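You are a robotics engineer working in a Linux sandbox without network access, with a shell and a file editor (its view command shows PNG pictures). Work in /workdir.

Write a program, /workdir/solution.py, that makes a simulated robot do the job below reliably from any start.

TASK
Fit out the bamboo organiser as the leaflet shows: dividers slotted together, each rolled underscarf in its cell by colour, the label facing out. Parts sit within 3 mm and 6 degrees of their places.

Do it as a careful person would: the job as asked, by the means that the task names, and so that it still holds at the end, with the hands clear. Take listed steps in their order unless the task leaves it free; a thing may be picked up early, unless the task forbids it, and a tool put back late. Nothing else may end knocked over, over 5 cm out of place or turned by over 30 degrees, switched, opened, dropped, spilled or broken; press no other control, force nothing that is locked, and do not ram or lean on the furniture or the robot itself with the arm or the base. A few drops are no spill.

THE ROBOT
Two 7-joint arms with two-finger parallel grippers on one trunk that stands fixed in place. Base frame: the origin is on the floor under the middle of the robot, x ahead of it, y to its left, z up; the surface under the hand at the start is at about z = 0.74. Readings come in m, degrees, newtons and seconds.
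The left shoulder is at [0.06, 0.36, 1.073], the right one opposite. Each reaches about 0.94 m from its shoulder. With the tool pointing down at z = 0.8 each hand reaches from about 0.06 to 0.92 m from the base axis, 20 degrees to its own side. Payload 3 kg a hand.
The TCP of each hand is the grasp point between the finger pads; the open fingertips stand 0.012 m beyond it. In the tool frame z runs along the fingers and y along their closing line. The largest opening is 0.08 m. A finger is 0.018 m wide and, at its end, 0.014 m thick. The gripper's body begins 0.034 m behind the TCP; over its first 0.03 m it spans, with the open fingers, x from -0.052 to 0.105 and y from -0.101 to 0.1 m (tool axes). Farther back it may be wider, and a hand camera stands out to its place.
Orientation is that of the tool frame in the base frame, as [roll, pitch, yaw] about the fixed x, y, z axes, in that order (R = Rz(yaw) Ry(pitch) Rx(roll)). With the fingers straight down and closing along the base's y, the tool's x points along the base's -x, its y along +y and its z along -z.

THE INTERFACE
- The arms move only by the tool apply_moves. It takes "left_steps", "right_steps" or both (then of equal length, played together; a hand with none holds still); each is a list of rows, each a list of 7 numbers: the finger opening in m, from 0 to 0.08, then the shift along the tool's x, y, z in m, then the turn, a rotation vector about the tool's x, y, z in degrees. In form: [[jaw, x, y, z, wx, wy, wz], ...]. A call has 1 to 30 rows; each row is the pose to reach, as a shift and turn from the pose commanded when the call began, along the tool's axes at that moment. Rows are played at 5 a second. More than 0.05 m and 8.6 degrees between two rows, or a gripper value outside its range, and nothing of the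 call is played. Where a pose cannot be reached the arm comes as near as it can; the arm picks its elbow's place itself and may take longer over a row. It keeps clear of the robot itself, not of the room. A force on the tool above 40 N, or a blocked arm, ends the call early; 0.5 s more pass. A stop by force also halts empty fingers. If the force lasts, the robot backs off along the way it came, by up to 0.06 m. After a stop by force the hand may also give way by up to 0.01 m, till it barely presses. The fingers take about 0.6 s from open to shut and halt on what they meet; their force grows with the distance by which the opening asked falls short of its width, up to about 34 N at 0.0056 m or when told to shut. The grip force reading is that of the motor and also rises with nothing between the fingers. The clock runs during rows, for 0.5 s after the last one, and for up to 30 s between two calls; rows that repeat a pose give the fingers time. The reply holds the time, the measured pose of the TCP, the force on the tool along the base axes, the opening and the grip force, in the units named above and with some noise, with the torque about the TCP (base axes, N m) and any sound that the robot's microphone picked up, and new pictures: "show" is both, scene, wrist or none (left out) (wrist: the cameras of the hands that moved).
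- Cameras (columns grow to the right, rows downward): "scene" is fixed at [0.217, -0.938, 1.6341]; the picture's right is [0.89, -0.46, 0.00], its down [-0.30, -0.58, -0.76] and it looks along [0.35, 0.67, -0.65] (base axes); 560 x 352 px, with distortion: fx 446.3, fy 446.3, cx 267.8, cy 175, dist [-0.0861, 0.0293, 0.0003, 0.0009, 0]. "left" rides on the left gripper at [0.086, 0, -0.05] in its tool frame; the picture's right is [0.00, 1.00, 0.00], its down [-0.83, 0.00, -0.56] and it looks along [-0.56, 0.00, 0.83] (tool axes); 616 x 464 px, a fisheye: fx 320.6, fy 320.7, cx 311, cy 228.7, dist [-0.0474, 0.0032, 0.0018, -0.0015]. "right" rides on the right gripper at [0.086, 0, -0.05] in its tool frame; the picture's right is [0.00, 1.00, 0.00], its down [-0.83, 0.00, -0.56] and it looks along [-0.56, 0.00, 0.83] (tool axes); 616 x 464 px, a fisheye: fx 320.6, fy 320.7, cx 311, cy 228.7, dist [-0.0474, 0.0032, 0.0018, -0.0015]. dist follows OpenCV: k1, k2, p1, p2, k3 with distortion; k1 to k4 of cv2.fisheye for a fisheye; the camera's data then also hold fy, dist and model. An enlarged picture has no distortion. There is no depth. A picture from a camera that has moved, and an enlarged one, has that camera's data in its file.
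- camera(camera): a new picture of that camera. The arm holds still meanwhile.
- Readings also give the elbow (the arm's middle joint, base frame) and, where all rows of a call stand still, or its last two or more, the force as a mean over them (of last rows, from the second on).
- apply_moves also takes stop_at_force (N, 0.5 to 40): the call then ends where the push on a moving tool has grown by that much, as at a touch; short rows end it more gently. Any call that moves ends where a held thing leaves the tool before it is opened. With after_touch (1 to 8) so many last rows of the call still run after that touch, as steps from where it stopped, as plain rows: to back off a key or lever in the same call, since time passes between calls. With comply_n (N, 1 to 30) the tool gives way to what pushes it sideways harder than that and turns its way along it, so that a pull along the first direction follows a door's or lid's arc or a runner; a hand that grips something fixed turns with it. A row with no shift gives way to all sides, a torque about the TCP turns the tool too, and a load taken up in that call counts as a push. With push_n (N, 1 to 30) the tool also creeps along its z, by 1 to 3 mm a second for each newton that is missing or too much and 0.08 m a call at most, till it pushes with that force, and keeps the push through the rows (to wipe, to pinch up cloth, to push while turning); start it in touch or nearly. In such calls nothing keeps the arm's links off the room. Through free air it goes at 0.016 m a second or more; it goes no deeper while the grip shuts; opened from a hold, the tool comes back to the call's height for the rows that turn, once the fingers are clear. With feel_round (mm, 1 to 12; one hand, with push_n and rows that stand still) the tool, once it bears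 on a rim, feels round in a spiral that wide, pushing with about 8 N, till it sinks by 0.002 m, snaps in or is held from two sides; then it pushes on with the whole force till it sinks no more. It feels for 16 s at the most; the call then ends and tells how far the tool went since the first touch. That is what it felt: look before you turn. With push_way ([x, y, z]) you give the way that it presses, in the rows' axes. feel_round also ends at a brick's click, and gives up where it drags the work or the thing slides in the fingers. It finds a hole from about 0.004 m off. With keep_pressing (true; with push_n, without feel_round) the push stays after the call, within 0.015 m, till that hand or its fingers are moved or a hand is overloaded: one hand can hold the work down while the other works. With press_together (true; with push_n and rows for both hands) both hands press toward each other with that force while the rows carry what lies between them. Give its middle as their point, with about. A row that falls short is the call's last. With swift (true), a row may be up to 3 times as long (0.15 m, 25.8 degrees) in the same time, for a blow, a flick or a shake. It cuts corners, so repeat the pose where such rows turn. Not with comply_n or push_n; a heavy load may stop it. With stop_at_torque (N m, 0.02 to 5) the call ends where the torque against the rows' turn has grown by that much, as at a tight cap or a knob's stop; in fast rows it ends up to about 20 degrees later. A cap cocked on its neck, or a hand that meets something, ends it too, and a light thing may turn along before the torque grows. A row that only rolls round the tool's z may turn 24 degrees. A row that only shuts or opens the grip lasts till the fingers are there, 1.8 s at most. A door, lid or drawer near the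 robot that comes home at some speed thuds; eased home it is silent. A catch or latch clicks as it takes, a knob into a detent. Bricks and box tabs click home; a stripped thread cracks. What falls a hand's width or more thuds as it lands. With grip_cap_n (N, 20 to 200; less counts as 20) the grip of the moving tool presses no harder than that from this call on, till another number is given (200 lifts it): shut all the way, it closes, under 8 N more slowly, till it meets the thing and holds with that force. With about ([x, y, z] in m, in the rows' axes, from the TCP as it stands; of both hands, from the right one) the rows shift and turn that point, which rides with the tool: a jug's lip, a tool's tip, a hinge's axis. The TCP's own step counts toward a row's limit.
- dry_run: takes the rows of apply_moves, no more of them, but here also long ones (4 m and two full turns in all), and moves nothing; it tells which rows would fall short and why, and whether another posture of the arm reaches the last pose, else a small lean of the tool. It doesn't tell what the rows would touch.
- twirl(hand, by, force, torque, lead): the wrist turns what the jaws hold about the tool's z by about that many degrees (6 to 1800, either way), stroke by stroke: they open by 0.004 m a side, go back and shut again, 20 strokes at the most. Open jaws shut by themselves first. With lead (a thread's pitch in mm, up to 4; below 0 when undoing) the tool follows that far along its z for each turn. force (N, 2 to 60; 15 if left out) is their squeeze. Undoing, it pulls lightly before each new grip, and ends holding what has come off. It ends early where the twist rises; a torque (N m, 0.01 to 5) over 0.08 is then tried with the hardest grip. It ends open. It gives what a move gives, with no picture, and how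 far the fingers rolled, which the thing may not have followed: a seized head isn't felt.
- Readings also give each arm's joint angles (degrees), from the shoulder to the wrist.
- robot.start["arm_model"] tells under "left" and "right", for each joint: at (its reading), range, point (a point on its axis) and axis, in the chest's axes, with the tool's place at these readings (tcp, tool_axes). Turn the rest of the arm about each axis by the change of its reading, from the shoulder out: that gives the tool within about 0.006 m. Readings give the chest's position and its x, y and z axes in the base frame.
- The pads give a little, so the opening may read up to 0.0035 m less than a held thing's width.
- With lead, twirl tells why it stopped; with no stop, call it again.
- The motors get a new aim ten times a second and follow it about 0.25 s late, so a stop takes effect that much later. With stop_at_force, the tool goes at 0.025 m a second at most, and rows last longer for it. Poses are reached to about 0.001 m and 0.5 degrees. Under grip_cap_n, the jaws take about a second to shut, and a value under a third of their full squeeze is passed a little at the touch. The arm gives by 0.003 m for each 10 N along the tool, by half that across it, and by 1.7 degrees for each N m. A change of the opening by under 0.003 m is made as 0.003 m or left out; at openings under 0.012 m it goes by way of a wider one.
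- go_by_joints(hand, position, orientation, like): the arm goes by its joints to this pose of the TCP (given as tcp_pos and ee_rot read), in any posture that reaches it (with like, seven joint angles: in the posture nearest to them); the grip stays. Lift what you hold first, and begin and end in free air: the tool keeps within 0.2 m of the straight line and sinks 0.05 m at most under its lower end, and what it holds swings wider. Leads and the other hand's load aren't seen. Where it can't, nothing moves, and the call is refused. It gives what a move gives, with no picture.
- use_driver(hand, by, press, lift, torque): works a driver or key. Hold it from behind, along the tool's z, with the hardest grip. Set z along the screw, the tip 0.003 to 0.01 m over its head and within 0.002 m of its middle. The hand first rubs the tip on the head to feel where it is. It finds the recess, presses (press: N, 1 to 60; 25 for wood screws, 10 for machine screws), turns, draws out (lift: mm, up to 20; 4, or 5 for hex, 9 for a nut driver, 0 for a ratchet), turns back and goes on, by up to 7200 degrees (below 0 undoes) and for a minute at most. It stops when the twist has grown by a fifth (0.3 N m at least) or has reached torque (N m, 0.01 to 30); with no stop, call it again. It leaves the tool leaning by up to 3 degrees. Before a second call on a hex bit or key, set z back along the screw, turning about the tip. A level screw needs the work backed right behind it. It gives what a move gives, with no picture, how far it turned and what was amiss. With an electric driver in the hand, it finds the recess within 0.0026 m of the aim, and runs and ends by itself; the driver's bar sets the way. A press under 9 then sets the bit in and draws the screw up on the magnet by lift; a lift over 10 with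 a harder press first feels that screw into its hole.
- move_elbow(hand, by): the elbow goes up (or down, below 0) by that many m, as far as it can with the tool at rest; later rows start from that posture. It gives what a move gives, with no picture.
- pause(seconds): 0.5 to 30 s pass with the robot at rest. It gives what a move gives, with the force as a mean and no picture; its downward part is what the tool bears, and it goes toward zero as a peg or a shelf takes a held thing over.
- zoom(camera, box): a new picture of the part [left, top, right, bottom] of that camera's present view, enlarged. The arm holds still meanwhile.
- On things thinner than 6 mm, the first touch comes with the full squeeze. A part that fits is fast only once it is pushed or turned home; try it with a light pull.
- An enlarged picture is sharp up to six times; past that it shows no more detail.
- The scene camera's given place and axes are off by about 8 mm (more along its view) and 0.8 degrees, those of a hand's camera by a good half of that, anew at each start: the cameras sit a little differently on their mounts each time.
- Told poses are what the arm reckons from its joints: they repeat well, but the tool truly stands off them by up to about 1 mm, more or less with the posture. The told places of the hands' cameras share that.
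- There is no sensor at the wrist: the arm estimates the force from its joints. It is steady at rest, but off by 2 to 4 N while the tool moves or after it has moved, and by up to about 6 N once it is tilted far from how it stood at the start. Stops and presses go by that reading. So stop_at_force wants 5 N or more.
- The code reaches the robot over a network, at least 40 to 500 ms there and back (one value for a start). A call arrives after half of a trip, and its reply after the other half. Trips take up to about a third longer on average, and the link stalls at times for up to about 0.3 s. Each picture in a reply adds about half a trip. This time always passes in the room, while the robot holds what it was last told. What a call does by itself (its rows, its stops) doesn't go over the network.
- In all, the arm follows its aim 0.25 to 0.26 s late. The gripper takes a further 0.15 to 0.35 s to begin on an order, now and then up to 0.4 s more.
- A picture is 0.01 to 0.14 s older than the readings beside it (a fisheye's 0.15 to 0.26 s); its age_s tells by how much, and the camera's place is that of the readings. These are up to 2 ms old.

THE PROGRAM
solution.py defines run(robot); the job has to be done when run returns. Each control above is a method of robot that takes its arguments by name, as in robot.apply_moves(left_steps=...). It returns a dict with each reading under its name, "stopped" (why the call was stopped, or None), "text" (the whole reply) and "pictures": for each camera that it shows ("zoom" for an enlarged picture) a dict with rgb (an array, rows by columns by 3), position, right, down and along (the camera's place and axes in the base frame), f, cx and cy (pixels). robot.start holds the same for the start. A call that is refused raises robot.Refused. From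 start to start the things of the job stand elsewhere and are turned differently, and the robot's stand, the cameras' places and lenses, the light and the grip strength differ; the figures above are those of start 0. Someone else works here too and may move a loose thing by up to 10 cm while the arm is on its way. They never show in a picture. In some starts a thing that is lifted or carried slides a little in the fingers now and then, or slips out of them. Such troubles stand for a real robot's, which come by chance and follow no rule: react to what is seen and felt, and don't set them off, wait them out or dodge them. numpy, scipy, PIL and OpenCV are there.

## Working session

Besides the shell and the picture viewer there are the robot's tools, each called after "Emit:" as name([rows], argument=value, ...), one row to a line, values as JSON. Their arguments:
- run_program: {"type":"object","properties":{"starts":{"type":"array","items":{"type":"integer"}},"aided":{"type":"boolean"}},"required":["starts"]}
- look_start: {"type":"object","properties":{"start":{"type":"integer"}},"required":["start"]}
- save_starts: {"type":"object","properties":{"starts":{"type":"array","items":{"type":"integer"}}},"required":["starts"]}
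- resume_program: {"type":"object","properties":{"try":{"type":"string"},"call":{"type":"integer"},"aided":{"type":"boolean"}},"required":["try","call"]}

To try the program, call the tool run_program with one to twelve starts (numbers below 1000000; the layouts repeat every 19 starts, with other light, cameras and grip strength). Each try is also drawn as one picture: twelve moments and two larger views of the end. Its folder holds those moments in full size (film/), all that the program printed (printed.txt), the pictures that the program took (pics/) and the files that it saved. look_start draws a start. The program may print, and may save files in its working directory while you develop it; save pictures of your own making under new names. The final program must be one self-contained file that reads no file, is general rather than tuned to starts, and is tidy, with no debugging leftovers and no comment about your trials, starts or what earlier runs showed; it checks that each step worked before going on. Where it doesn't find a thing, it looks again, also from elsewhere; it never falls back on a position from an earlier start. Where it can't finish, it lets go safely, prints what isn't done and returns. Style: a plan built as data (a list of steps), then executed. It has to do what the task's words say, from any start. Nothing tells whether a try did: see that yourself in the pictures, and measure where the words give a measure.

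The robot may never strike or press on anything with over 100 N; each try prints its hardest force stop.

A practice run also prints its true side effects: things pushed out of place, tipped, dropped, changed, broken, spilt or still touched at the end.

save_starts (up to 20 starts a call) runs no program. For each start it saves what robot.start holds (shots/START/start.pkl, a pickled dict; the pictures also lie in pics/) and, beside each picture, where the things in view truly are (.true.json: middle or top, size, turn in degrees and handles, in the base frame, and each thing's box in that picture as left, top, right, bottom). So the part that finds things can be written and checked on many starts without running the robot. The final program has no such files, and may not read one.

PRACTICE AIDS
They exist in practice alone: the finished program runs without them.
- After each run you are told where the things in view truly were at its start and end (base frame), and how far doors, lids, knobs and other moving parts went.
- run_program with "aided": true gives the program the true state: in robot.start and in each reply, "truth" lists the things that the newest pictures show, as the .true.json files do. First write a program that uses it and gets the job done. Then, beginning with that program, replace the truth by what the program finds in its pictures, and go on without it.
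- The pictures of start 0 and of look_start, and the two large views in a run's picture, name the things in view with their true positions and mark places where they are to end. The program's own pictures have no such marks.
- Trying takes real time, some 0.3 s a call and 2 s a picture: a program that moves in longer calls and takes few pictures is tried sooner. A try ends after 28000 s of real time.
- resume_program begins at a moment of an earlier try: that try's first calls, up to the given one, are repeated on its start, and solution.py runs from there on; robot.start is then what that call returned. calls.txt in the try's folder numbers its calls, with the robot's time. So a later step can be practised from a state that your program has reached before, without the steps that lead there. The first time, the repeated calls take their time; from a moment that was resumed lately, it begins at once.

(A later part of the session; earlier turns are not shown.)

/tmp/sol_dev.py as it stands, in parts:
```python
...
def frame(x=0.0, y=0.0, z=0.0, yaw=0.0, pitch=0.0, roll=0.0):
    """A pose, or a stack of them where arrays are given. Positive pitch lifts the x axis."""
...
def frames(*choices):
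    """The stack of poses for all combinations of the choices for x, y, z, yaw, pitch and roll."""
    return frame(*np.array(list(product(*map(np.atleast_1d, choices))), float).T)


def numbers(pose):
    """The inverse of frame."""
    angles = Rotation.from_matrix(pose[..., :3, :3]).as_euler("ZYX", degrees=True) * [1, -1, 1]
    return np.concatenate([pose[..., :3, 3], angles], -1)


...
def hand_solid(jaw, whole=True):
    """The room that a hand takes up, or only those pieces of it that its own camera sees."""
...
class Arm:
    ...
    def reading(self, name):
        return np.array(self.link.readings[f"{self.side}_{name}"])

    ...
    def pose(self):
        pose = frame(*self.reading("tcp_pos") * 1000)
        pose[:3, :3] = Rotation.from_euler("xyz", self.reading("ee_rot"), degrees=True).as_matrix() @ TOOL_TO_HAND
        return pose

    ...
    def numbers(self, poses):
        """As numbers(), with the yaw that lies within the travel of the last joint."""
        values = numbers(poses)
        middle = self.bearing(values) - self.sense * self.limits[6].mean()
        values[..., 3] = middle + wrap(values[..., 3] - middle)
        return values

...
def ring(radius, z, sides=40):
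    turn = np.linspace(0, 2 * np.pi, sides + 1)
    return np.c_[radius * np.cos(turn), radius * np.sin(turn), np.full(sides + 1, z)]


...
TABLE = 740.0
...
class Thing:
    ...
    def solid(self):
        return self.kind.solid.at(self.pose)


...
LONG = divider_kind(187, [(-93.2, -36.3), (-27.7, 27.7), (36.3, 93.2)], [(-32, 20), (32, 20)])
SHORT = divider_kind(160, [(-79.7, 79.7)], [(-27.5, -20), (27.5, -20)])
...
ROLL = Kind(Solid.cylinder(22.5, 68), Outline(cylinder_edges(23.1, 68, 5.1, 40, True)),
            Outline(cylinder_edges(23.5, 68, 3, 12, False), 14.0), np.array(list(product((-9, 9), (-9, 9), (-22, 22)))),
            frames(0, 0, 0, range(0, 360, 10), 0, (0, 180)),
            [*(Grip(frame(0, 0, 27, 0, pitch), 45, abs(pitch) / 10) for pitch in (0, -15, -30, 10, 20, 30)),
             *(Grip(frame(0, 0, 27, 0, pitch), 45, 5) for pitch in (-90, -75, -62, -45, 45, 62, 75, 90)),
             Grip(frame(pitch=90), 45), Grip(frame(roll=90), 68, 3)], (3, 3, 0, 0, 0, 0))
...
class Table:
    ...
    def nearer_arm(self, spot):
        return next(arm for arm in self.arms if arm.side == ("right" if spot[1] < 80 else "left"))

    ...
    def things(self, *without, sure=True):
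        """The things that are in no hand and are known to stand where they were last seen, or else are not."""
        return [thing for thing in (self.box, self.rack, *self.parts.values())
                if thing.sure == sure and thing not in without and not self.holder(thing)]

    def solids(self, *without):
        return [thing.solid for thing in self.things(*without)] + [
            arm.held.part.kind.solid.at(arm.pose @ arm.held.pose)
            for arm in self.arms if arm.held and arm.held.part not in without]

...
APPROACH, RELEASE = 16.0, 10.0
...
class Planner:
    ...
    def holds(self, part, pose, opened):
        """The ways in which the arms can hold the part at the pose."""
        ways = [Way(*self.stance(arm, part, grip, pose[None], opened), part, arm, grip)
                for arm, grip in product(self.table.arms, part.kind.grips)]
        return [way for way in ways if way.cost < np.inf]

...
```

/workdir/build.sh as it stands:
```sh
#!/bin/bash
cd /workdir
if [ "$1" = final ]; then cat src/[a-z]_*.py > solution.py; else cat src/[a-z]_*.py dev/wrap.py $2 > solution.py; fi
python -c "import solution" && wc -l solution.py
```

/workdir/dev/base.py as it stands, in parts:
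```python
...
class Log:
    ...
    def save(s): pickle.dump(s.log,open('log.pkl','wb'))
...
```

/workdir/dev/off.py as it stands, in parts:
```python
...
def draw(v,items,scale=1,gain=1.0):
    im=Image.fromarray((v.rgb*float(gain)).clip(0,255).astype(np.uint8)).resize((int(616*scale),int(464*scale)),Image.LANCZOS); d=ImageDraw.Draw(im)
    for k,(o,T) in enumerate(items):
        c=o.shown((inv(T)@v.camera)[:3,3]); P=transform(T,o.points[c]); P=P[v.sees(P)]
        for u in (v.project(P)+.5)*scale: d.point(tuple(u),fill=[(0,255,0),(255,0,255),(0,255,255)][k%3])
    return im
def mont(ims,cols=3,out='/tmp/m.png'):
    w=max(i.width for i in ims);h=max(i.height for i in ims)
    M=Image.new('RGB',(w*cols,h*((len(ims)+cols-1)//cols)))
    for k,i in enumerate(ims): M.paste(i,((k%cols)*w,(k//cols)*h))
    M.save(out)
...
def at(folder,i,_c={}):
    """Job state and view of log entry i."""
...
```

```bash
cd /workdir; cat src/i_job.py; cat dev/wrap.py dev/drop.py dev/x_plates.py
```

```text
# ---------------------------------------------------------------- the job

TOLERANCE = 3.0
SLIDE = 13.0
LABEL_DROP = 14.0


class Job:
    def __init__(self, robot):
        link = Link(robot)
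        self.left, self.right = self.arms = Arm(link, "left"), Arm(link, "right")
        self.table = Table(self.arms)
        self.planner = Planner(self.table)
        self.fresh_views = [View(robot.start["pictures"][arm.side], arm) for arm in self.arms]
        self.surveys = 0

    def use(self, arm):
        """Send the other arm out of the way."""
        for other in self.arms:
            if other is not arm and norm(other.pose - other.rest) > 10:
                self.planner.travel(other, other.rest)
        return arm

    def survey(self):
        """Find all things and how the cameras sit. Each new survey looks from other places."""
        table, again = self.table, self.surveys
        views, self.fresh_views, self.surveys = self.fresh_views, [], again + 1
        for thing in table.things():
            thing.sure = False
        with self.planner.keeping_above(CARRY_HEIGHT):
            for arm, spots in ((self.right, [(400, -260), (680, -260), (660, -40), (400, -40)]), (self.left, [(540, 110), (560, 330)])):
                self.use(arm)
                for x, y in spots:
                    arm.sweep(frame(x - 25 * again, y - 20 * again, 1025 + 15 * again))
                    views.append(arm.look())
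            table.find_box(views_by(self.left, views))
            table.find_fixtures(views)
            middle, yaw = transform(table.box.pose, [0, 0, RIM]), numbers(table.box.pose)[3] + 20 * again
            for arm, trust, wishes in ((self.left, 20, [(yaw + 90, 36, 220), (yaw - 90, 36, 220), (yaw, 6, 200), (yaw + 180, 14, 190)]),
                                       (self.right, 1, [(-30, 20, 200), (30, 36, 230), (120, 10, 200)])):
                for wish in sorted(wishes, key=lambda wish: arm.numbers(frame(*middle, wish[0]))[3]):
                    views += self.planner.look_at(self.use(arm), middle, *wish)
                table.calibrate(arm, views_by(arm, views), trust)
        table.find_fixtures(views)
        table.find_rolls(views)
        table.find_rack(views_by(self.left, views))
        table.find_holder(views)

    def look_round(self, middle):
        """Views of a spot on the table from four sides, by the nearer hand."""
        arm, target = self.table.nearer_arm(middle), np.r_[middle, TABLE + 20]
        with self.planner.keeping_above(CARRY_HEIGHT + 35):
            views = [view for turn, lean in ((0, 8), (80, 28), (-80, 28), (0, 34))
                     for view in self.planner.look_at(self.use(arm), target, arm.bearing(target) + turn, lean, 240)]
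        for view in views:
            self.table.review_rolls(view)
        return views

    def search(self, thing):
        """Look for a thing where it was last known, then round about."""
        middles = thing.pose[:2, 3] + np.vstack([[0, 0], ring(200, 0, 6)[:6, :2]])
        for middle in middles.clip((380, -380), (820, 400)):
            views = self.look_round(middle)
            if len(views) > 2 and self.table.find_again(thing, views, middle):
                return
        raise Setback(f"the {thing.name} is nowhere to be seen")

    def take(self, part, arm, grip):
        """Take the part up from where it stands, or out of the other hand."""
        giver = self.table.holder(part)
        others = [hand_solid(giver.width + APPROACH).at(giver.pose)] if giver else []
        arm.jaw = opened = min(WIDEST, grip.width + APPROACH)
        for _ in range(3):
            cost, hand = self.planner.stance(arm, part, grip, part.pose[None], APPROACH, others)
            if cost == np.inf:
                raise Setback(f"there is no room to take the {part.name}")
            self.planner.travel(arm, hand @ frame(z=BACK_OFF))
            view, before = arm.look(), part.pose
            self.table.review_rolls(view)
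            spread, about = ((3, 2, 1.5, 3, 3, 2), before) if giver else ((2.5, 2.5, 0.3, 1, 0, 0), None)
            if not (part.sure and self.table.confirm(part, [view], spread, 0.4, about)):
                raise Setback(f"the {part.name} is not where it was")
            if norm((part.pose - before)[:3, 3]) < 3:
                break
        hand = part.pose @ inv(before) @ hand if part.kind is not ROLL else frame(*(part.pose - before)[:3, 3]) @ hand
        if not self.close_on(arm, hand, grip):
            arm.stay(opened)
            arm.move(hand @ frame(z=BACK_OFF), stride=10)
            part.sure = bool(giver)
            raise Setback(f"the fingers did not get hold of the {part.name}")
        in_hand = inv(arm.pose) @ hand @ frame(roll=grip.askew) @ inv(grip.pose)
        in_hand[1, 3] = 0
        arm.held, part.home = Hold(part, in_hand, grip.width), None
        if giver:
            self.let_go(giver)
        else:
            arm.move(raised(arm.pose, CARRY_HEIGHT - part.kind.underside(part.pose)), stride=12)

    def close_on(self, arm, hand, grip):
        """Bring the open fingers to the hand's pose and shut them. True if they meet the grip's width."""
        if arm.move(hand @ frame(z=BACK_OFF * 0.7), hand @ frame(z=grip.deeper / 2), stride=5, guard=8):
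            return False
        if grip.deeper:
            arm.move(hand @ frame(z=-grip.deeper), stride=1, guard=7)
        arm.stay(0)
        return -min(3.5, grip.width / 2) < arm.width - grip.width < 1.6

    def drag(self, part, arm, start, end):
        """Press the shut fingertips on a lying part and draw it along. It follows them only part of the way."""
        arm.stay(0)
        self.planner.travel(arm, raised(start, 150))
        arm.set_elbow_up(arm.pose)
        self.planner.travel(arm, raised(start, CARRY_HEIGHT - TABLE))
        self.table.review_rolls(arm.look())
        part.sure = False
        if arm.move(raised(start, -6), stride=3, guard=7):
            arm.wipe(frame(*(end - start)[:2, 3]), 10)
            part.pose = frame(*(arm.pose - start)[:2, 3] / 2) @ part.pose
        arm.move(raised(arm.pose, CARRY_HEIGHT - TABLE), stride=8)

    def sight(self, arm):
        """Take a picture and see in it whether the box and the rolls still stand where they did."""
        view = arm.look()
        self.table.review_rolls(view)
        if not self.table.confirm(self.table.box, [view], BOX_CREEP):
            raise Setback("the box is not where it was")
        return view

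    def hand_over(self, giver, hand, onward):
        held = giver.held
        self.planner.travel(giver, hand)
        held.part.pose, held.part.sure = giver.pose @ held.pose, True
        self.take(held.part, onward.arm, onward.grip)

    def set_down(self, arm, hand):
        """Lower what the hand holds onto the table."""
        part, pose = arm.held.part, hand @ arm.held.pose
        self.planner.travel(arm, raised(hand, CARRY_HEIGHT - TABLE))
        self.table.review_rolls(arm.look())
        if arm.move(raised(hand, 25), stride=5, guard=8):
            raise Setback(f"something is in the way of the {part.name}")
        arm.move(raised(hand, -5), stride=2, guard=7)
        self.let_go(arm)
        self.table.settle(part, pose)

    def refit_hold(self, arm, view):
        """How a plate sits in the fingers; a slide or turn in them counts only where it is distinct."""
        held = arm.held
        start = pose = view.hand @ held.pose
        for spread in ((0.3, 1, 3, 0.7, 5, 0.5), (0.3, 0.5, 2, 0.4, 2, 0.3)):
            pose, result = locate([view], held.part.kind.outline, pose, spread, about=view.hand)
        change = numbers(inv(view.hand) @ pose @ inv(held.pose))
        if abs(change[4]) < 2 and abs(change[2]) < 3:
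            pose, result = locate([view], held.part.kind.outline, start, (0, 1, 0, 0.5, 0, 0), about=view.hand)
        return inv(view.hand) @ pose if result.support > 0.45 else held.pose

    def put(self, arm, hand):
        """Carry the held part over the box and lower it into its place, which it has at that pose of the hand."""
        held, box = arm.held, self.table.box
        kind, place = held.part.kind, inv(box.pose) @ hand @ held.pose
        seat, side = kind.underside(place), np.sign(held.pose[0, 0])
        corner = frame(*kind.solid.halves[0, :3] * [side, 0, -1])

        def aim(height, along=0.0, across=0.0, tilt=0.0):
            """The hand's pose with the part's far lower corner at that height over the table."""
            offset = frame(side * along, across) @ corner @ frame(pitch=-side * tilt) @ inv(corner)
            return box.pose @ raised(place, height - seat) @ offset @ inv(held.pose)

        lower = self.lower_roll if kind is ROLL else self.lower_label if kind is LABEL else self.lower_divider
        self.planner.travel(arm, aim(CARRY_HEIGHT - TABLE))
        for attempt in range(5):
            if lower(arm, aim, seat, attempt):
                return self.let_go(arm)
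            arm.move(raised(arm.pose, aim(CARRY_HEIGHT - TABLE)[2, 3] - arm.pose[2, 3]), stride=6)
        held.doubtful = True
        raise Setback(f"the {held.part.name} does not go in")

    def lower_roll(self, arm, aim, seat, attempt):
        """True if the roll went down to its seat; it may hang lower in the fingers than it did."""
        self.sight(arm)
        along = (0, 3, -3, 6, -6)[attempt]
        arm.move(aim(CARRY_HEIGHT - TABLE - 4, along))
        arm.move(aim(RIM - 12, along), aim(seat - 3), stride=3, guard=8)
        return arm.pose[2, 3] - aim(seat)[2, 3] < SLIDE

    def lower_divider(self, arm, aim, seat, attempt):
        """Dip the far end between its ribs, draw it against the wall, and let the near end follow."""
        arm.held.pose = self.refit_hold(arm, self.sight(arm))
        across, more = ((0, 0), (0, 0), (0.8, 1), (-0.8, 1), (0, 2.5))[attempt]
        tilt = np.degrees(5.3 / arm.held.part.kind.solid.halves[0, 0])
        arm.move(aim(RIM + 12, -2.5 - more, across, tilt), stride=8)
        if arm.move(aim(RIM - 7, -2.5 - more, across, tilt), stride=2, guard=8):
            return False
        arm.move(aim(RIM - 7, 1.3 + more, across, tilt), stride=1, guard=10)
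        if not arm.move(aim(RIM - 8, 1.3 + more, across), aim(RIM - 11, 0.5 + more), stride=1, turn=0.7, guard=9):
            arm.move(aim(seat - 3, 0.5 + more), stride=3, guard=8)
        return arm.pose[2, 3] - aim(seat)[2, 3] < SLIDE

    def lower_label(self, arm, aim, seat, attempt):
        """Rest the label on the wall, which levels it and tells its height. Then dip the corner under the
        fingers into the holder, draw it against the post there, and let the other corner follow."""
        held, view = arm.held, self.sight(arm)
        if attempt:
            held.pose = self.refit_hold(arm, view)
        arm.move(aim(RIM + 22, 0, 5.5), stride=8)
        if not arm.move(aim(RIM - 12, 0, 5.5), stride=2, guard=9):
            return False
        held.pose = inv(arm.pose) @ raised(arm.pose @ held.pose, aim(RIM)[2, 3] - arm.pose[2, 3])
        self.sight(arm)
        arm.move(aim(RIM + 4, 0, 5.5), aim(RIM + 4, -3, -2, 7), stride=4, turn=3)
        if arm.move(aim(HOLDER + 5, -3, -2, 7), aim(HOLDER + 5, -3, 1.2, 7), aim(HOLDER - 4, -3, 1.2, 7), stride=1.5, guard=8):
            return False
        arm.move(aim(HOLDER - 4, 2, 1.2, 7), stride=1, guard=10)
        if arm.move(aim(HOLDER - 5, 2, 1.2), aim(seat, 0.8, 0.4), stride=1, turn=1, guard=10):
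            return False
        return angle_between(self.refit_hold(arm, arm.look())[:3, 0], held.pose[:3, 0]) < 6.5

    def let_go(self, arm):
        held, arm.held = arm.held, None
        held.part.pose = arm.pose @ held.pose
        arm.stay(max(held.width + 9, 12.2))
        arm.move(arm.pose @ frame(z=BACK_OFF), stride=10)

    def check(self, part, arm):
        """Look whether the part sits in its place; a plate is also looked at from its side."""
        table, views = self.table, [arm.look()]
        if part.kind is not ROLL:
            goal = table.box.pose @ LEAFLET[part.name]
            facing = numbers(goal)[3] + 90
            if part.kind is not LABEL:
                facing = min(facing, facing + 180, key=lambda yaw: abs(wrap(yaw - arm.bearing(goal[:3, 3]))))
            views += self.planner.look_at(arm, goal[:3, 3], facing, 30, 170)
        part.sure = False
        if not (table.confirm(table.box, views, BOX_CREEP) and table.sits(part, views)):
            raise Setback(f"the {part.name} is not seen to sit in its place")

    def fit_in(self, name):
        """Bring a part into its place, leg by leg, from wherever it is."""
        table, part = self.table, self.table.parts[name]
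        for _ in range(16):
            for stray in table.things(sure=False):
                self.search(stray)
            if part.home is table.box:
                return
            goal = raised(table.box.pose @ LEAFLET[name], LABEL_DROP * (part.kind is LABEL))
            way = next((way for way in self.planner.ways(part, goal) if way.cost < np.inf), None)
            if way is None:
                part.sure = bool(table.holder(part))
                raise Setback(f"neither hand can bring the {name} to its place")
            arm = self.use(way.arm)
            if way.then == "dragged":
                self.drag(part, arm, part.pose @ way.grip.pose, way.hand)
            elif not arm.held:
                self.take(way.part, arm, way.grip)
            elif way.then == "goal":
                self.put(arm, way.hand)
                self.check(part, arm)
            elif way.then == "spot":
                self.set_down(arm, way.hand)
            else:
                self.hand_over(arm, way.hand, way.then)
        raise Setback(f"the {name} comes no nearer to its place")

    def inspect(self):
        """Look the whole box over, and fit again what does not sit in its place."""
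        table = self.table
        views = self.look_round(table.box.pose[:2, 3])
        if table.confirm(table.box, views, BOX_CREEP):
            for part in table.things(table.box, table.rack):
                table.sits(part, views, TOLERANCE)
        for name in LEAFLET:
            self.fit_in(name)

    def clear_hands(self):
        self.use(None)

    def withdraw(self):
        """Lift the hands straight up from among the things."""
        for arm in self.arms:
            arm.check_hold()
            if arm.pose[2, 3] < 895:
                arm.move(raised(arm.pose, 900 - arm.pose[2, 3]), stride=8)

    def give_up(self):
        """Set down what a hand still holds, on a free spot if it can be reached, and clear the hands."""
        for arm in self.arms:
            with suppress(Setback):
                self.withdraw()
                if arm.held:
                    part, turned = arm.held.part, arm.pose @ arm.held.pose
                    turned[:3, 3] = 0
                    cost, hand = self.planner.stance(arm, part, arm.held.grip, self.planner.free_spots(part, turned), RELEASE)
                    if cost < np.inf:
                        self.set_down(self.use(arm), hand)
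            with suppress(Setback):
                if arm.held:
                    arm.move(raised(arm.pose, TABLE - arm.held.part.kind.underside(arm.pose @ arm.held.pose)), stride=4, guard=8)
                    self.let_go(arm)
        with suppress(Setback):
            self.clear_hands()


@dataclass
class Step:
    name: str
    action: callable
    arguments: tuple = ()
    attempts: int = 3


PLAN = [Step("survey the table", Job.survey),
        *(Step(f"fit the {name}", Job.fit_in, (name,), 6) for name in LEAFLET),
        Step("inspect the organiser", Job.inspect),
        Step("clear the hands", Job.clear_hands)]


def carry_out(job, step):
    """True if the step worked in one of its attempts."""
    for attempt in range(step.attempts):
        try:
            if attempt:
                job.withdraw()
            step.action(job, *step.arguments)
            return True
        except Setback as setback:
            print(f"{step.name}: {setback}")
    return False


def run(robot):
    job = Job(robot)
    for index, step in enumerate(PLAN):
        if not carry_out(job, step):
            job.give_up()
            print("Not done:", "; ".join(step.name for step in PLAN[index:]))
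            return
    print("All parts are seen to sit in their places.")


# ======== development wrapper
import pickle, time, traceback, base64, builtins
JOB=[None]; RESUME=None
def snap(job):
    if job is None or not hasattr(job,'table'): return None
    T=job.table
    return dict(arms={a.side:(a.mount,a.tint,a.elbow_limit,a.jaw,a.held and (a.held.part.name,a.held.pose.copy(),a.held.width)) for a in job.arms},
        things={t.name:(t.pose,t.sure,t.home and t.home.name) for t in [T.box,T.rack,*T.parts.values()]},
        fix=[(f.centres,f.halves,f.directions) for f in T.fixtures], step=STEP[0])
def restore(job,s):
    T=job.table; by={t.name:t for t in [T.box,T.rack,*T.parts.values()]}
    for n,(p,su,h) in s['things'].items(): by[n].pose,by[n].sure,by[n].home=p,su,by.get(h)
    T.fixtures=[Solid(*f) for f in s['fix']]
    for a in job.arms:
        a.mount,a.tint,a.elbow_limit,a.jaw,h=s['arms'][a.side]
        a.held=h and Hold(by[h[0]],h[1],h[2])
STEP=[None]; NOTES=[]; ROBOT=[None]
def note(*a): NOTES.append('#%d '%(len(ROBOT[0].log)-1)+' '.join(map(str,a)))
class Log:
    def __init__(s, robot):
        s.robot=robot; s.start=robot.start; s.Refused=robot.Refused; s.log=[('start',{},robot.start,None)]
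    def __getattr__(s, name):
        def f(**kw):
            st=snap(JOB[0])
            try: r=getattr(s.robot,name)(**kw)
            except s.Refused as e: s.log.append((name,kw,{'refused':str(e)},st)); raise
            s.log.append((name,kw,r,st)); return r
        return f
_init=Job.__init__
def _new_init(self,robot):
    if RESUME and not robot.start.get('pictures',{}).get('left') or RESUME and not robot.start['pictures'].get('right') or RESUME and 'arm_model' not in robot.start:
        robot.start={**RESUME['start'],**robot.start,'pictures':RESUME['start']['pictures']}
    _init(self,robot); JOB[0]=self
    if RESUME: restore(self,RESUME['state']); self.views=[]
Job.__init__=_new_init
def _traced(step):
    act=step.action
    def f(*a,**k):
        STEP[0]=step.name; return act(*a,**k)
    step.action=f
for _s in PLAN: _traced(_s)
_run=run
def run(robot):
    robot=ROBOT[0]=Log(robot); global print
    print=lambda *a,**k: builtins.print('#%d'%(len(robot.log)-1),*a,**k)
    if RESUME: del PLAN[:[s.name for s in PLAN].index(RESUME['state']['step'])]
    t0=time.time()
    try: _run(robot)
    finally:
        print('cpu',round(time.process_time()),'real',round(time.time()-t0))
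        open('notes.txt','w').write('\n'.join(NOTES)+'\n')
        pickle.dump(robot.log,open('log.pkl','wb'))

# ======== practice harness: let parts go on purpose while they are carried
import random as _random
DROP=dict(plan=None,armed=None,rng=None)
_play=Arm.play
def _dropping_play(self,path,guard=None,**o):
    D=DROP
    if self.held and D['armed'] is not None and not guard:
        if D['armed']<len(path):
            n=int(D['armed']); D['armed']=None; R=D['rng']
            if n: _play(self,path[:n])
            if R.random()<TILTED:
                h=self.pose; lift=12 if self.held.part.kind is ROLL else 25
                self.move(raised(h,lift)@frame(roll=R.choice([-1,1])*R.uniform(*((15,35) if self.held.part.kind is ROLL else (4,14))),pitch=R.uniform(-10,10)))
            note('DROP',self.held.part.name)
            self.link.call('apply_moves',**{self.side+'_steps':[[(self.held.width+14)/1000,0,0,0,0,0,0]]*5})
            self.lose_hold()
        D['armed']-=len(path)
    return _play(self,path,guard,**o)
Arm.play=_dropping_play
_take=Job.take
def _arming_take(self,part,*a,**k):
    D=DROP
    if D['rng'] is None:
        D['rng']=R=_random.Random(int(abs(self.table.box.pose[0,3])*1000)); D['plan']=drop_plan(R)
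    D['armed']=None
    if part.name in D['plan'] and part.name in STEP[0]: D['plan'].remove(part.name); D['armed']=D['rng'].uniform(4,26)
    return _take(self,part,*a,**k)
Job.take=_arming_take
TILTED=0.3
del PLAN[-2]
del PLAN[5:-2]
def drop_plan(R): return list(LEAFLET)[:4]
```

```bash
cd /workdir; ls runs | tail -8; ls runs/031*; cat runs/031*/97*/printed.txt 2>/dev/null | head -40; cat dev/t53.py dev/trace.py dev/off.py dev/mkres.py
```

```text
029_start95
030_start94
031_start100
031_start101
031_start96
031_start97
031_start98
031_start99
runs/031_start100:
calls.txt
film
film.png
log.pkl
notes.txt
pics
printed.txt
solution.py

runs/031_start101:
calls.txt
film
film.png
log.pkl
notes.txt
pics
printed.txt
solution.py

runs/031_start96:
calls.txt
film
film.png
log.pkl
notes.txt
pics
printed.txt
solution.py

runs/031_start97:
calls.txt
film
film.png
log.pkl
notes.txt
pics
printed.txt
solution.py

runs/031_start98:
calls.txt
film
film.png
log.pkl
notes.txt
pics
printed.txt
solution.py

runs/031_start99:
calls.txt
film
film.png
log.pkl
notes.txt
pics
printed.txt
solution.py
from off import *
for run,i,name in [('020_start91',117,'first short divider'),('020_start94',49,'second long divider'),('020_start95',256,'first short divider')]:
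    job,_=at('/workdir/runs/'+run,i); T=job.table; p=T.parts[name]; t0=time.time()
    w=next((w for w in job.planner.ways(p,T.box.pose@LEAFLET[name]) if w.cost<np.inf),None)
    print(run,numbers(p.pose),numbers(T.box.pose)[[0,1,3]],numbers(T.rack.pose)[[0,1,3]],w and (w.then,w.arm.side,w.part.name,numbers(w.hand)),round(time.time()-t0,1))
# part pose (believed) in the box frame after each call, with truth at pictures
from off import *
def word(n): return 'rolled' if 'roll' in n else 'long' if 'long' in n else 'short divider' if 'short' in n else 'label'
f='/workdir/runs/'+sys.argv[1]; L=pickle.load(open(f+'/log.pkl','rb'))
for i in range(int(sys.argv[2]),min(int(sys.argv[3])+1,len(L))):
    n,kw,r,st=L[i]
    if 'left_tcp_pos' not in r: print(i,n,str(r)[:100]); continue
    job,v=at(f,i); T=job.table
    a=job.left if 'left_steps' in kw or kw.get('hand')=='left' else job.right
    s='%d %s %2d%s'%(i,a.side[0],len(kw.get(a.side+'_steps',[])),'G' if 'stop_at_force' in kw else ' ')
    if a.held:
        N=numbers(inv(T.box.pose)@a.pose@a.held.pose); s+=' part %s inhand %s'%(N.round(1),numbers(a.held.pose)[[0,1,2,4]].round(1))
    else: s+=' hand %s'%numbers(a.pose).round(0)
    s+=' F%s w%.1f'%(np.array(r[a.side+'_force']),a.width)
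    if r['stopped']: s+=' STOP '+r['stopped'][11:17]+r['stopped'][28:45]
    if v and a.held and v.truth:
        P=a.pose@a.held.pose; c=[t for t in v.truth if word(a.held.part.name) in t['name']]; b=[t for t in v.truth if 'bamboo' in t['name']]
        if c:
            t=min(c,key=lambda t:norm(np.array(t['centre'])*1000-P[:3,3]))
            s+='\n      true inhand %s tilt %s'%(transform(inv(a.pose),np.array(t['centre'])*1000).round(1),t['tilt'])
        if b: s+=' true box %s'%numbers(inv(T.box.pose)@tpose(b[0]))[:4].round(1)
    print(s)
import sys,pickle,numpy as np,glob,time,types,os
sys.path.insert(0,'/workdir')
src=''.join(open(f).read() for f in sorted(glob.glob('/workdir/src/[a-z]_*.py')))
open('/tmp/sol_dev.py','w').write(src+'\ndef note(*a): pass\n')
sys.path.insert(0,'/tmp')
from sol_dev import *
from PIL import Image,ImageDraw
np.set_printoptions(precision=2,suppress=True,linewidth=200)
class Rb:
    class Refused(Exception): pass
def load(folder):
    L=pickle.load(open(folder+'/log.pkl','rb'))
    rb=Rb(); rb.start=L[0][2]; link=Link(rb); A={s:Arm(link,s) for s in('left','right')}
    V={'left':[],'right':[]}; truth={}
    for i,e in enumerate(L):
        r=e[2]
        if 'left_tcp_pos' in r: link.readings=r
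        for t in r.get('truth',[]): truth[(t['name'],tuple(t['centre']))]=t
        for s in A:
            if s in r.get('pictures',{}):
                v=View(r['pictures'][s],A[s]); v.rgb=r['pictures'][s]['rgb']; v.pic=r['pictures'][s]; v.i=i; v.truth=r.get('truth'); V[s].append(v)
    return link,A,V,list(truth.values())
def tpose(t):
    T=frame(*np.array(t['centre'])*1000,t['yaw'])
    return T@frame(0,3.0,-25) if 'bamboo' in t['name'] else T
def draw(v,items,scale=1,gain=1.0):
    im=Image.fromarray((v.rgb*float(gain)).clip(0,255).astype(np.uint8)).resize((int(616*scale),int(464*scale)),Image.LANCZOS); d=ImageDraw.Draw(im)
    for k,(o,T) in enumerate(items):
        c=o.shown((inv(T)@v.camera)[:3,3]); P=transform(T,o.points[c]); P=P[v.sees(P)]
        for u in (v.project(P)+.5)*scale: d.point(tuple(u),fill=[(0,255,0),(255,0,255),(0,255,255)][k%3])
    return im
def mont(ims,cols=3,out='/tmp/m.png'):
    w=max(i.width for i in ims);h=max(i.height for i in ims)
    M=Image.new('RGB',(w*cols,h*((len(ims)+cols-1)//cols)))
    for k,i in enumerate(ims): M.paste(i,((k%cols)*w,(k//cols)*h))
    M.save(out)
def surveys():
    d={}
    for f in sorted(glob.glob('/workdir/runs/0[01][0-9]_start*')):
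        n=int(f.split('start')[1])
        if 38<=n<=56 and int(f.split('/')[-1][:3])<=12: d[n]=f
    return d
def calibrated(only=None):
    cal=pickle.load(open('/workdir/dev/cal.pkl','rb'))
    for n,f in sorted(surveys().items()):
        if only and n not in only: continue
        link,A,V,truth=load(f)
        for s in A: A[s].mount=cal[n][s][0]
        yield n,A,V,truth,cal[n]['left'][1]
def at(folder,i,_c={}):
    """Job state and view of log entry i."""
    if folder not in _c: _c.clear(); _c[folder]=pickle.load(open(folder+'/log.pkl','rb'))
    L=_c[folder]; rb=Rb(); rb.start=L[0][2]
    st=L[i][3]
    job=Job.__new__(Job); link=Link(rb); job.left,job.right=job.arms=Arm(link,'left'),Arm(link,'right'); T=job.table=Table(job.arms); job.planner=Planner(T); job.views=[]
    by={t.name:t for t in [T.box,T.rack,*T.parts.values()]}
    for n,(p,su,h) in st['things'].items(): by[n].pose,by[n].sure,by[n].home=p,su,by.get(h)
    T.fixtures=[Solid(*f) for f in st['fix']]
    for a in job.arms:
        a.mount,a.tint,a.elbow_limit,a.jaw,h=st['arms'][a.side]; a.held=h and Hold(by[h[0]],h[1],h[2])
    r=L[i][2]; link.readings=r; v=None
    for a in job.arms:
        if a.side in r.get('pictures',{}):
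            v=View(r['pictures'][a.side],a); v.rgb=r['pictures'][a.side]['rgb']; v.truth=r.get('truth'); v.i=i
    return job,v
def pics(folder):
    L=pickle.load(open(folder+'/log.pkl','rb'))
    return [i for i,e in enumerate(L) if i and e[2].get('pictures')]
# usage: mkres.py run call [extra files]  -> builds solution.py that resumes after that call
import sys,pickle,base64,subprocess
L=pickle.load(open('/workdir/runs/%s/log.pkl'%sys.argv[1],'rb')); i=int(sys.argv[2])
import glob
L0=next(l for f in sorted(glob.glob('/workdir/runs/*_'+sys.argv[1].split('_')[1]),reverse=True) if f<='/workdir/runs/'+sys.argv[1] and 'right' in (l:=pickle.load(open(f+'/log.pkl','rb'))[0][2])['pictures'] and 'arm_model' in l)
st=L[i+1][3]; start=dict(L0); start.pop('truth',None)
import numpy as np
start['pictures']={k:{**v,'rgb':np.zeros((464,616,3),np.uint8)} for k,v in start['pictures'].items() if k!='scene'}
import zlib
blob=base64.b64encode(zlib.compress(pickle.dumps(dict(start=start,state=st)))).decode()
open('/tmp/res.py','w').write('import zlib\nRESUME=pickle.loads(zlib.decompress(base64.b64decode("%s")))\n'%blob+''.join(open(f).read() for f in sys.argv[3:]))
subprocess.run(['/workdir/build.sh','dev','/tmp/res.py'])
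```

```bash
cd /workdir; for s in 97 98 101 100; do echo == $s; head -c 2500 runs/031_start$s/printed.txt; grep -v "cand\|check" runs/031_start$s/notes.txt; done
```

```text
== 97
#40 fit the second long divider: the second long divider is no longer between the fingers
#73 fit the first long divider: the first long divider is no longer between the fingers
#88 fit the first long divider: the fingers did not get hold of the first long divider
#103 fit the first long divider: the fingers did not get hold of the first long divider
#151 fit the second short divider: the second short divider is no longer between the fingers
#174 fit the second short divider: there is no clear way for the left hand
#174 fit the second short divider: there is no clear way for the left hand
#174 fit the second short divider: there is no clear way for the left hand
#174 fit the second short divider: there is no clear way for the left hand
#174 fit the second short divider: there is no clear way for the left hand
#181 Not done: fit the second short divider; fit the first short divider; fit the label; clear the hands
#181 cpu 57 real 406
#39 DROP second long divider
#49 found second long divider [734.7 128.4 789.6 138.5 -13.8   0. ] True
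#72 DROP first long divider
#82 found first long divider [699.4 164.4 790.1 -20.4 -18.2  50.9] True
#97 found first long divider [701.1 163.1 789.8 -21.6 -17.8  49.8] True
#112 found first long divider [701.6 161.5 790.3 -24.8 -17.4  45.1] True
#150 DROP second short divider
#160 found second short divider [735.7 104.7 792.2  49.9  -0.  -90. ] True
== 98
#40 fit the second long divider: the second long divider is no longer between the fingers
#104 fit the first long divider: the first long divider is no longer between the fingers
#138 fit the second short divider: the second short divider is no longer between the fingers
#158 fit the second short divider: neither hand can bring the second short divider to its place
#167 fit the second short divider: neither hand can bring the second short divider to its place
#175 fit the second short divider: neither hand can bring the second short divider to its place
#183 fit the second short divider: neither hand can bring the second short divider to its place
#191 fit the second short divider: neither hand can bring the second short divider to its place
#192 Not done: fit the second short divider; fit the first short divider; fit the label; clear the hands
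#192 cpu 77 real 480
#39 DROP second long divider
#49 found second long divider [666.8 193.8 742.  158.    0.   90. ] True
#66 found second long divider [606.7 230.  742.  158.2  -0.   90. ] True
#103 DROP first long divider
#113 found first long divider [681.5 400.2 764.8  19.4  -0.    0. ] True
#137 DROP second short divider
#147 found second short divider [768.7 231.9 742.   28.2  -0.   90. ] True
#167 found second short divider [768.9 231.2 742.   28.2  -0.   90. ] True
#175 found second short divider [769.  231.4 742.   28.2  -0.   90. ] True
#183 found second short divider [768.9 231.4 742.   28.2   0.   90. ] True
#191 found second short divider [768.9 231.3 742.   28.2  -0.   90. ] True
== 101
#38 fit the second long divider: the second long divider is no longer between the fingers
#86 fit the first long divider: the first long divider is no longer between the fingers
#152 fit the second short divider: the second short divider is no longer between the fingers
#161 fit the second short divider: neither hand can bring the second short divider to its place
#169 fit the second short divider: neither hand can bring the second short divider to its place
#177 fit the second short divider: neither hand can bring the second short divider to its place
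#185 fit the second short divider: neither hand can bring the second short divider to its place
#193 fit the second short divider: neither hand can bring the second short divider to its place
#194 Not done: fit the second short divider; fit the first short divider; fit the label; clear the hands
#194 cpu 79 real 502
#37 DROP second long divider
#47 found second long divider [695.3 102.3 775.7 151.1  15.9 -90. ] True
#85 DROP first long divider
#95 found first long divider [712.8 192.6 742.  154.4  -0.  -90. ] True
#112 found first long divider [646.3 210.3 742.  154.7  -0.  -90. ] True
#151 DROP second short divider
#161 found second short divider [748.3 174.1 742.  -17.4  -0.  -90. ] True
#169 found second short divider [748.5 174.2 742.  -17.6  -0.  -90. ] True
#177 found second short divider [748.6 174.4 742.  -17.6  -0.  -90. ] True
#185 found second short divider [748.5 174.3 742.  -17.6  -0.  -90. ] True
#193 found second short divider [748.5 174.2 742.  -17.5  -0.  -90. ] True
== 100
#43 fit the second long divider: the second long divider is no longer between the fingers
#61 fit the first long divider: the first long divider is no longer between the fingers
#106 fit the first long divider: the first long divider does not go in
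#149 fit the first long divider: the first long divider does not go in
#192 fit the first long divider: the first long divider does not go in
#235 fit the first long divider: the first long divider does not go in
#278 fit the first long divider: the first long divider does not go in
#287 Not done: fit the first long divider; fit the second short divider; fit the first short divider; fit the label; clear the hands
#287 cpu 27 real 629
#42 DROP second long divider
#60 DROP first long divider
#72 found first long divider [754.8  82.2 792.1 -24.2  16.9   0. ] True
```

```bash
cd /workdir/dev; cat > t56.py <<'E'
from off import *
def topmap(job,hands=()):
    T=job.table; S=1.0
    im=Image.new('RGB',(800,700),'white'); d=ImageDraw.Draw(im)
    def px(p): return (550-p[1])*S,(1050-p[0])*S
    def dr(s,c):
        for cen,h in zip(s.centres,s.halves):
            pts=np.array([cen+(np.array(sg)*h)@s.directions for sg in product((-1,1),repeat=len(h))])
            hull=cv2.convexHull(np.array([px(p) for p in pts],np.float32))[:,0]
            d.polygon([tuple(p) for p in hull.tolist()],outline=c)
    for f in T.fixtures[1:]: dr(f,'grey')
    for t in T.things(): dr(t.solid,'blue' if t.kind in(LONG,SHORT) else 'black')
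    for a in job.arms:
        dr(hand_solid(a.width).at(a.pose),'green')
        if a.held: dr(a.held.part.kind.solid.at(a.pose@a.held.pose),'red')
    for h,w in hands: dr(hand_solid(w).at(h),'orange')
    return im
if __name__=='__main__':
    ims=[]
    for run,i in [('031_start97',174),('031_start98',159),('031_start101',162)]:
        job,_=at('/workdir/runs/'+run,i); job.table.parts['second short divider'].sure=True
        for a in job.arms: print(run,a.side,numbers(a.pose),a.held and a.held.part.name,a.reading('joint angles'))
        ims.append(topmap(job))
    mont(ims,3)
E
python -W ignore t56.py; python trace.py 031_start97 160 181
```

```text
031_start97 left [ 677.8   17.1 1005.2   -6.9   -5.   -46.7] second short divider [ 29.5  30.6 -12.6  92.1  60.   66.9 -15.8]
031_start97 right [ 619.9  -34.1 1035.9   -0.2    0.1   44.6] None [ -4.7  15.4  29.6 113.5  49.8  45.1 -11. ]
031_start98 left [398.3 -79.4 899.3   0.1  -0.3  -0.2] None [ 36.8  15.9  15.5 126.2  -6.1  38.6  56.6]
031_start98 right [ 440.9 -358.7 1182.3    0.3   -0.3   -0.2] None [  1.7 -32.3  -1.1 133.6  -0.8  79.    0.7]
031_start101 left [762.  170.3 932.2 -15.2  -5.9   0.1] None [11.4 44.4  5.5 71.8 -4.1 69.9  1.9]
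031_start101 right [ 441.3 -361.  1179.9    0.1   -0.1   -0. ] None [ 12.7 -32.9 -10.1 133.9  -5.6  78.7   5.1]
160 l  1  hand [703. 104. 928. -22.  12.  -0.] F[ 0.4  1.4 -0.6] w0.0
161 l 11  hand [ 439.  360. 1179.    0.    0.   -0.] F[-0.3  1.5 -0.9] w0.0
162 r 14  hand [697.  57. 855.  50.  -0.   0.] F[-0.8 -1.5  1.2] w56.0
163 r  1  hand [696.  58. 855.  50.  -0.   0.] F[ 1.1 -0.3  1.5] w56.0
164 r 11G hand [698.  59. 808.  50.   0.  -0.] F[-0.7 -0.3  1.8] w56.0
165 r 11G hand [697.  58. 797.  50.  -0.   0.] F[-0.8 -2.5  1. ] w56.0
166 r  1  hand [697.  58. 798.  50.   0.   0.] F[-0.4 -0.6 -0.1] w39.1
167 r  4  part [ 22.    9.7  93.   91.   -0.1 -90. ] inhand [60.5  0.  -6.1 -0.3] F[ 0.7 -1.4 -1.1] w39.1
168 r 16  part [  44.1 -100.3  256.2   41.9   -0.   -45.6] inhand [60.5  0.  -6.1 -0.3] F[ 1.1 -0.7  1.1] w38.9
169 l 12  hand [ 685.   52. 1039.   -7.   -7.  -46.] F[0.  4.9 1.9] w20.0
170 l  1  hand [ 685.   52. 1039.   -7.   -7.  -46.] F[-0.5  4.3  1.1] w20.0
171 l 10G hand [ 678.   17. 1005.   -7.   -6.  -47.] F[0.4 3.6 1.8] w20.0
172 l  1  hand [ 678.   17. 1005.   -7.   -5.  -47.] F[-0.5  2.9  1.3] w3.6
173 r  1  hand [ 620.    1. 1000.   -0.   -0.   45.] F[ 1.  -2.1  2.4] w49.0
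174 r  5  hand [ 620.  -34. 1036.   -0.    0.   45.] F[ 0.7 -1.7  0.1] w49.0
175 l 30G part [ 43.  -99.5 136.   41.7   1.6 -46.4] inhand [  4.2   0.  -14.1   9.8] F[-1.   2.1  1.5] w3.6
176 l 30G part [ 43.9 -99.5  79.5  41.6   1.6 -45.3] inhand [  4.2   0.  -14.1   9.8] F[0.7 4.  3.6] w3.6 STOP row 17): the force on t
177 l  1  hand [678.  17. 830.  -7.  -5. -46.] F[0.1 4.2 2.6] w13.7
178 l  5  hand [685.  53. 864.  -7.  -5. -46.] F[-1.1  2.8  1.4] w13.7
179 l  5  hand [685.  53. 900.  -7.  -5. -46.] F[-0.1  3.3 -0.1] w13.7
180 l 12  hand [ 441.  361. 1180.    0.   -0.   -1.] F[0.5 0.2 1.2] w13.7
181 r 10  hand [ 439. -360. 1180.   -0.    0.    0.] F[-1.   0.8  0.4] w49.0
```

View /tmp/m.png

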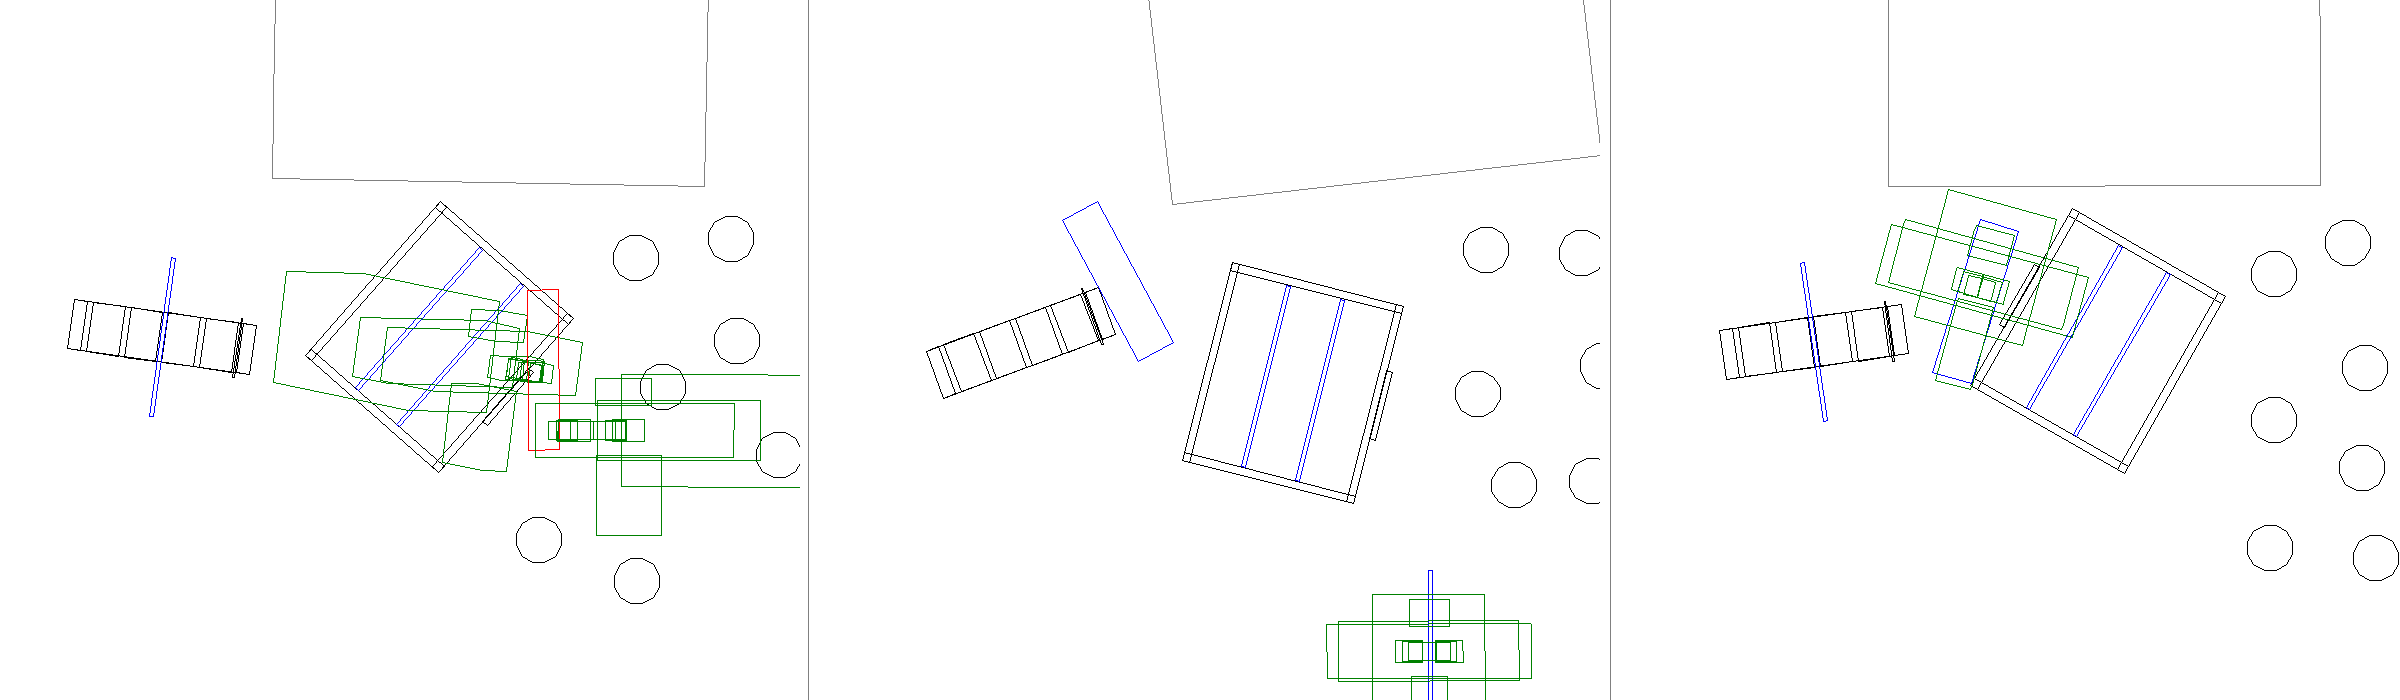

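```bash
cd /workdir/dev; cat > t57.py <<'E'
from off import *
for i in (169,170,171,175):
    job,v=at('/workdir/runs/031_start97',i); T=job.table
    print(i,[t.name for t in T.things(sure=False)])
job,v=at('/workdir/runs/031_start97',170); T=job.table
draw(v,[(ROLL.outline,r.pose) for r in T.rolls],1.5).save('/tmp/m.png')
for run,i in [('031_start98',159),('031_start101',162)]:
    job,_=at('/workdir/runs/'+run,i); T=job.table; part=T.parts['second short divider']; part.sure=True; self=job.planner
    solid, obstacles = part.kind.solid, self.table.fixtures[1:] + self.table.solids(part)
    least = min(0, solid.gaps(part.pose[None], obstacles)[0]) - 1
    spot, pulls = frame(*part.pose[:2, 3], TABLE + 2, numbers(part.pose)[3]), []
    for length, way in product((70, 120, 170), ring(1, 0, 24)[:-1]):
        shifts = frame(*np.linspace(0, length, 10) * way[:, None])
        end = shifts[-1] @ spot @ frame(roll=90)
        if end[0, 3] > 400 and solid.gaps(shifts @ part.pose, obstacles).min() > least:
            pulls.append((length / 5 - solid.gaps(end[None], obstacles, 60)[0], way, shifts, end))
    presses = spot @ frames((-60, 0, 60), 0, 2, range(0, 360, 30), (0, -15, -30, 15), (0, -15, 15))
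    corners = np.sign(presses[:, 2, :3].round(3)) * [9, 14, 12]
    arm = self.table.nearer_arm(spot[:2, 3])
    print(run,least,len(pulls))
    for c, way, shifts, end in sorted(pulls, key=lambda pull: pull[0])[:12]:
        paths = shifts @ (frame(*-8 * way) @ presses @ frame(*corners.T))[:, None]
        gaps = hand_solid(0).gaps(paths.reshape(-1, 4, 4), obstacles, 10).reshape(len(paths), -1).min(1)
        print(round(c),way,numbers(end)[:2],len(self.holds(part, end, APPROACH)),gaps.max().round(1),(gaps>4).sum())
E
python -W ignore t57.py
```

```text
169 []
170 []
171 ['blue roll']
175 ['blue roll']
031_start98 -1 7
-17 [1. 0. 0.] [838.66 231.95] 0 10 6
-13 [0.97 0.26 0.  ] [884.57 263.01] 0 10 7
-5 [0.97 0.26 0.  ] [932.87 275.95] 0 10 7
-2 [ 0.97 -0.26  0.  ] [836.28 213.83] 0 10 3
-1 [0.97 0.26 0.  ] [836.28 250.06] 0 10 11
9 [ 0.87 -0.5   0.  ] [829.29 196.95] 0 4 0
16 [1. 0. 0.] [888.66 231.95] 0 10 3
031_start101 -1 2
1 [-0.87  0.5   0.  ] [687.71 209.13] 2 0 0
22 [-0.87  0.5   0.  ] [644.41 234.13] 4 0 0
```

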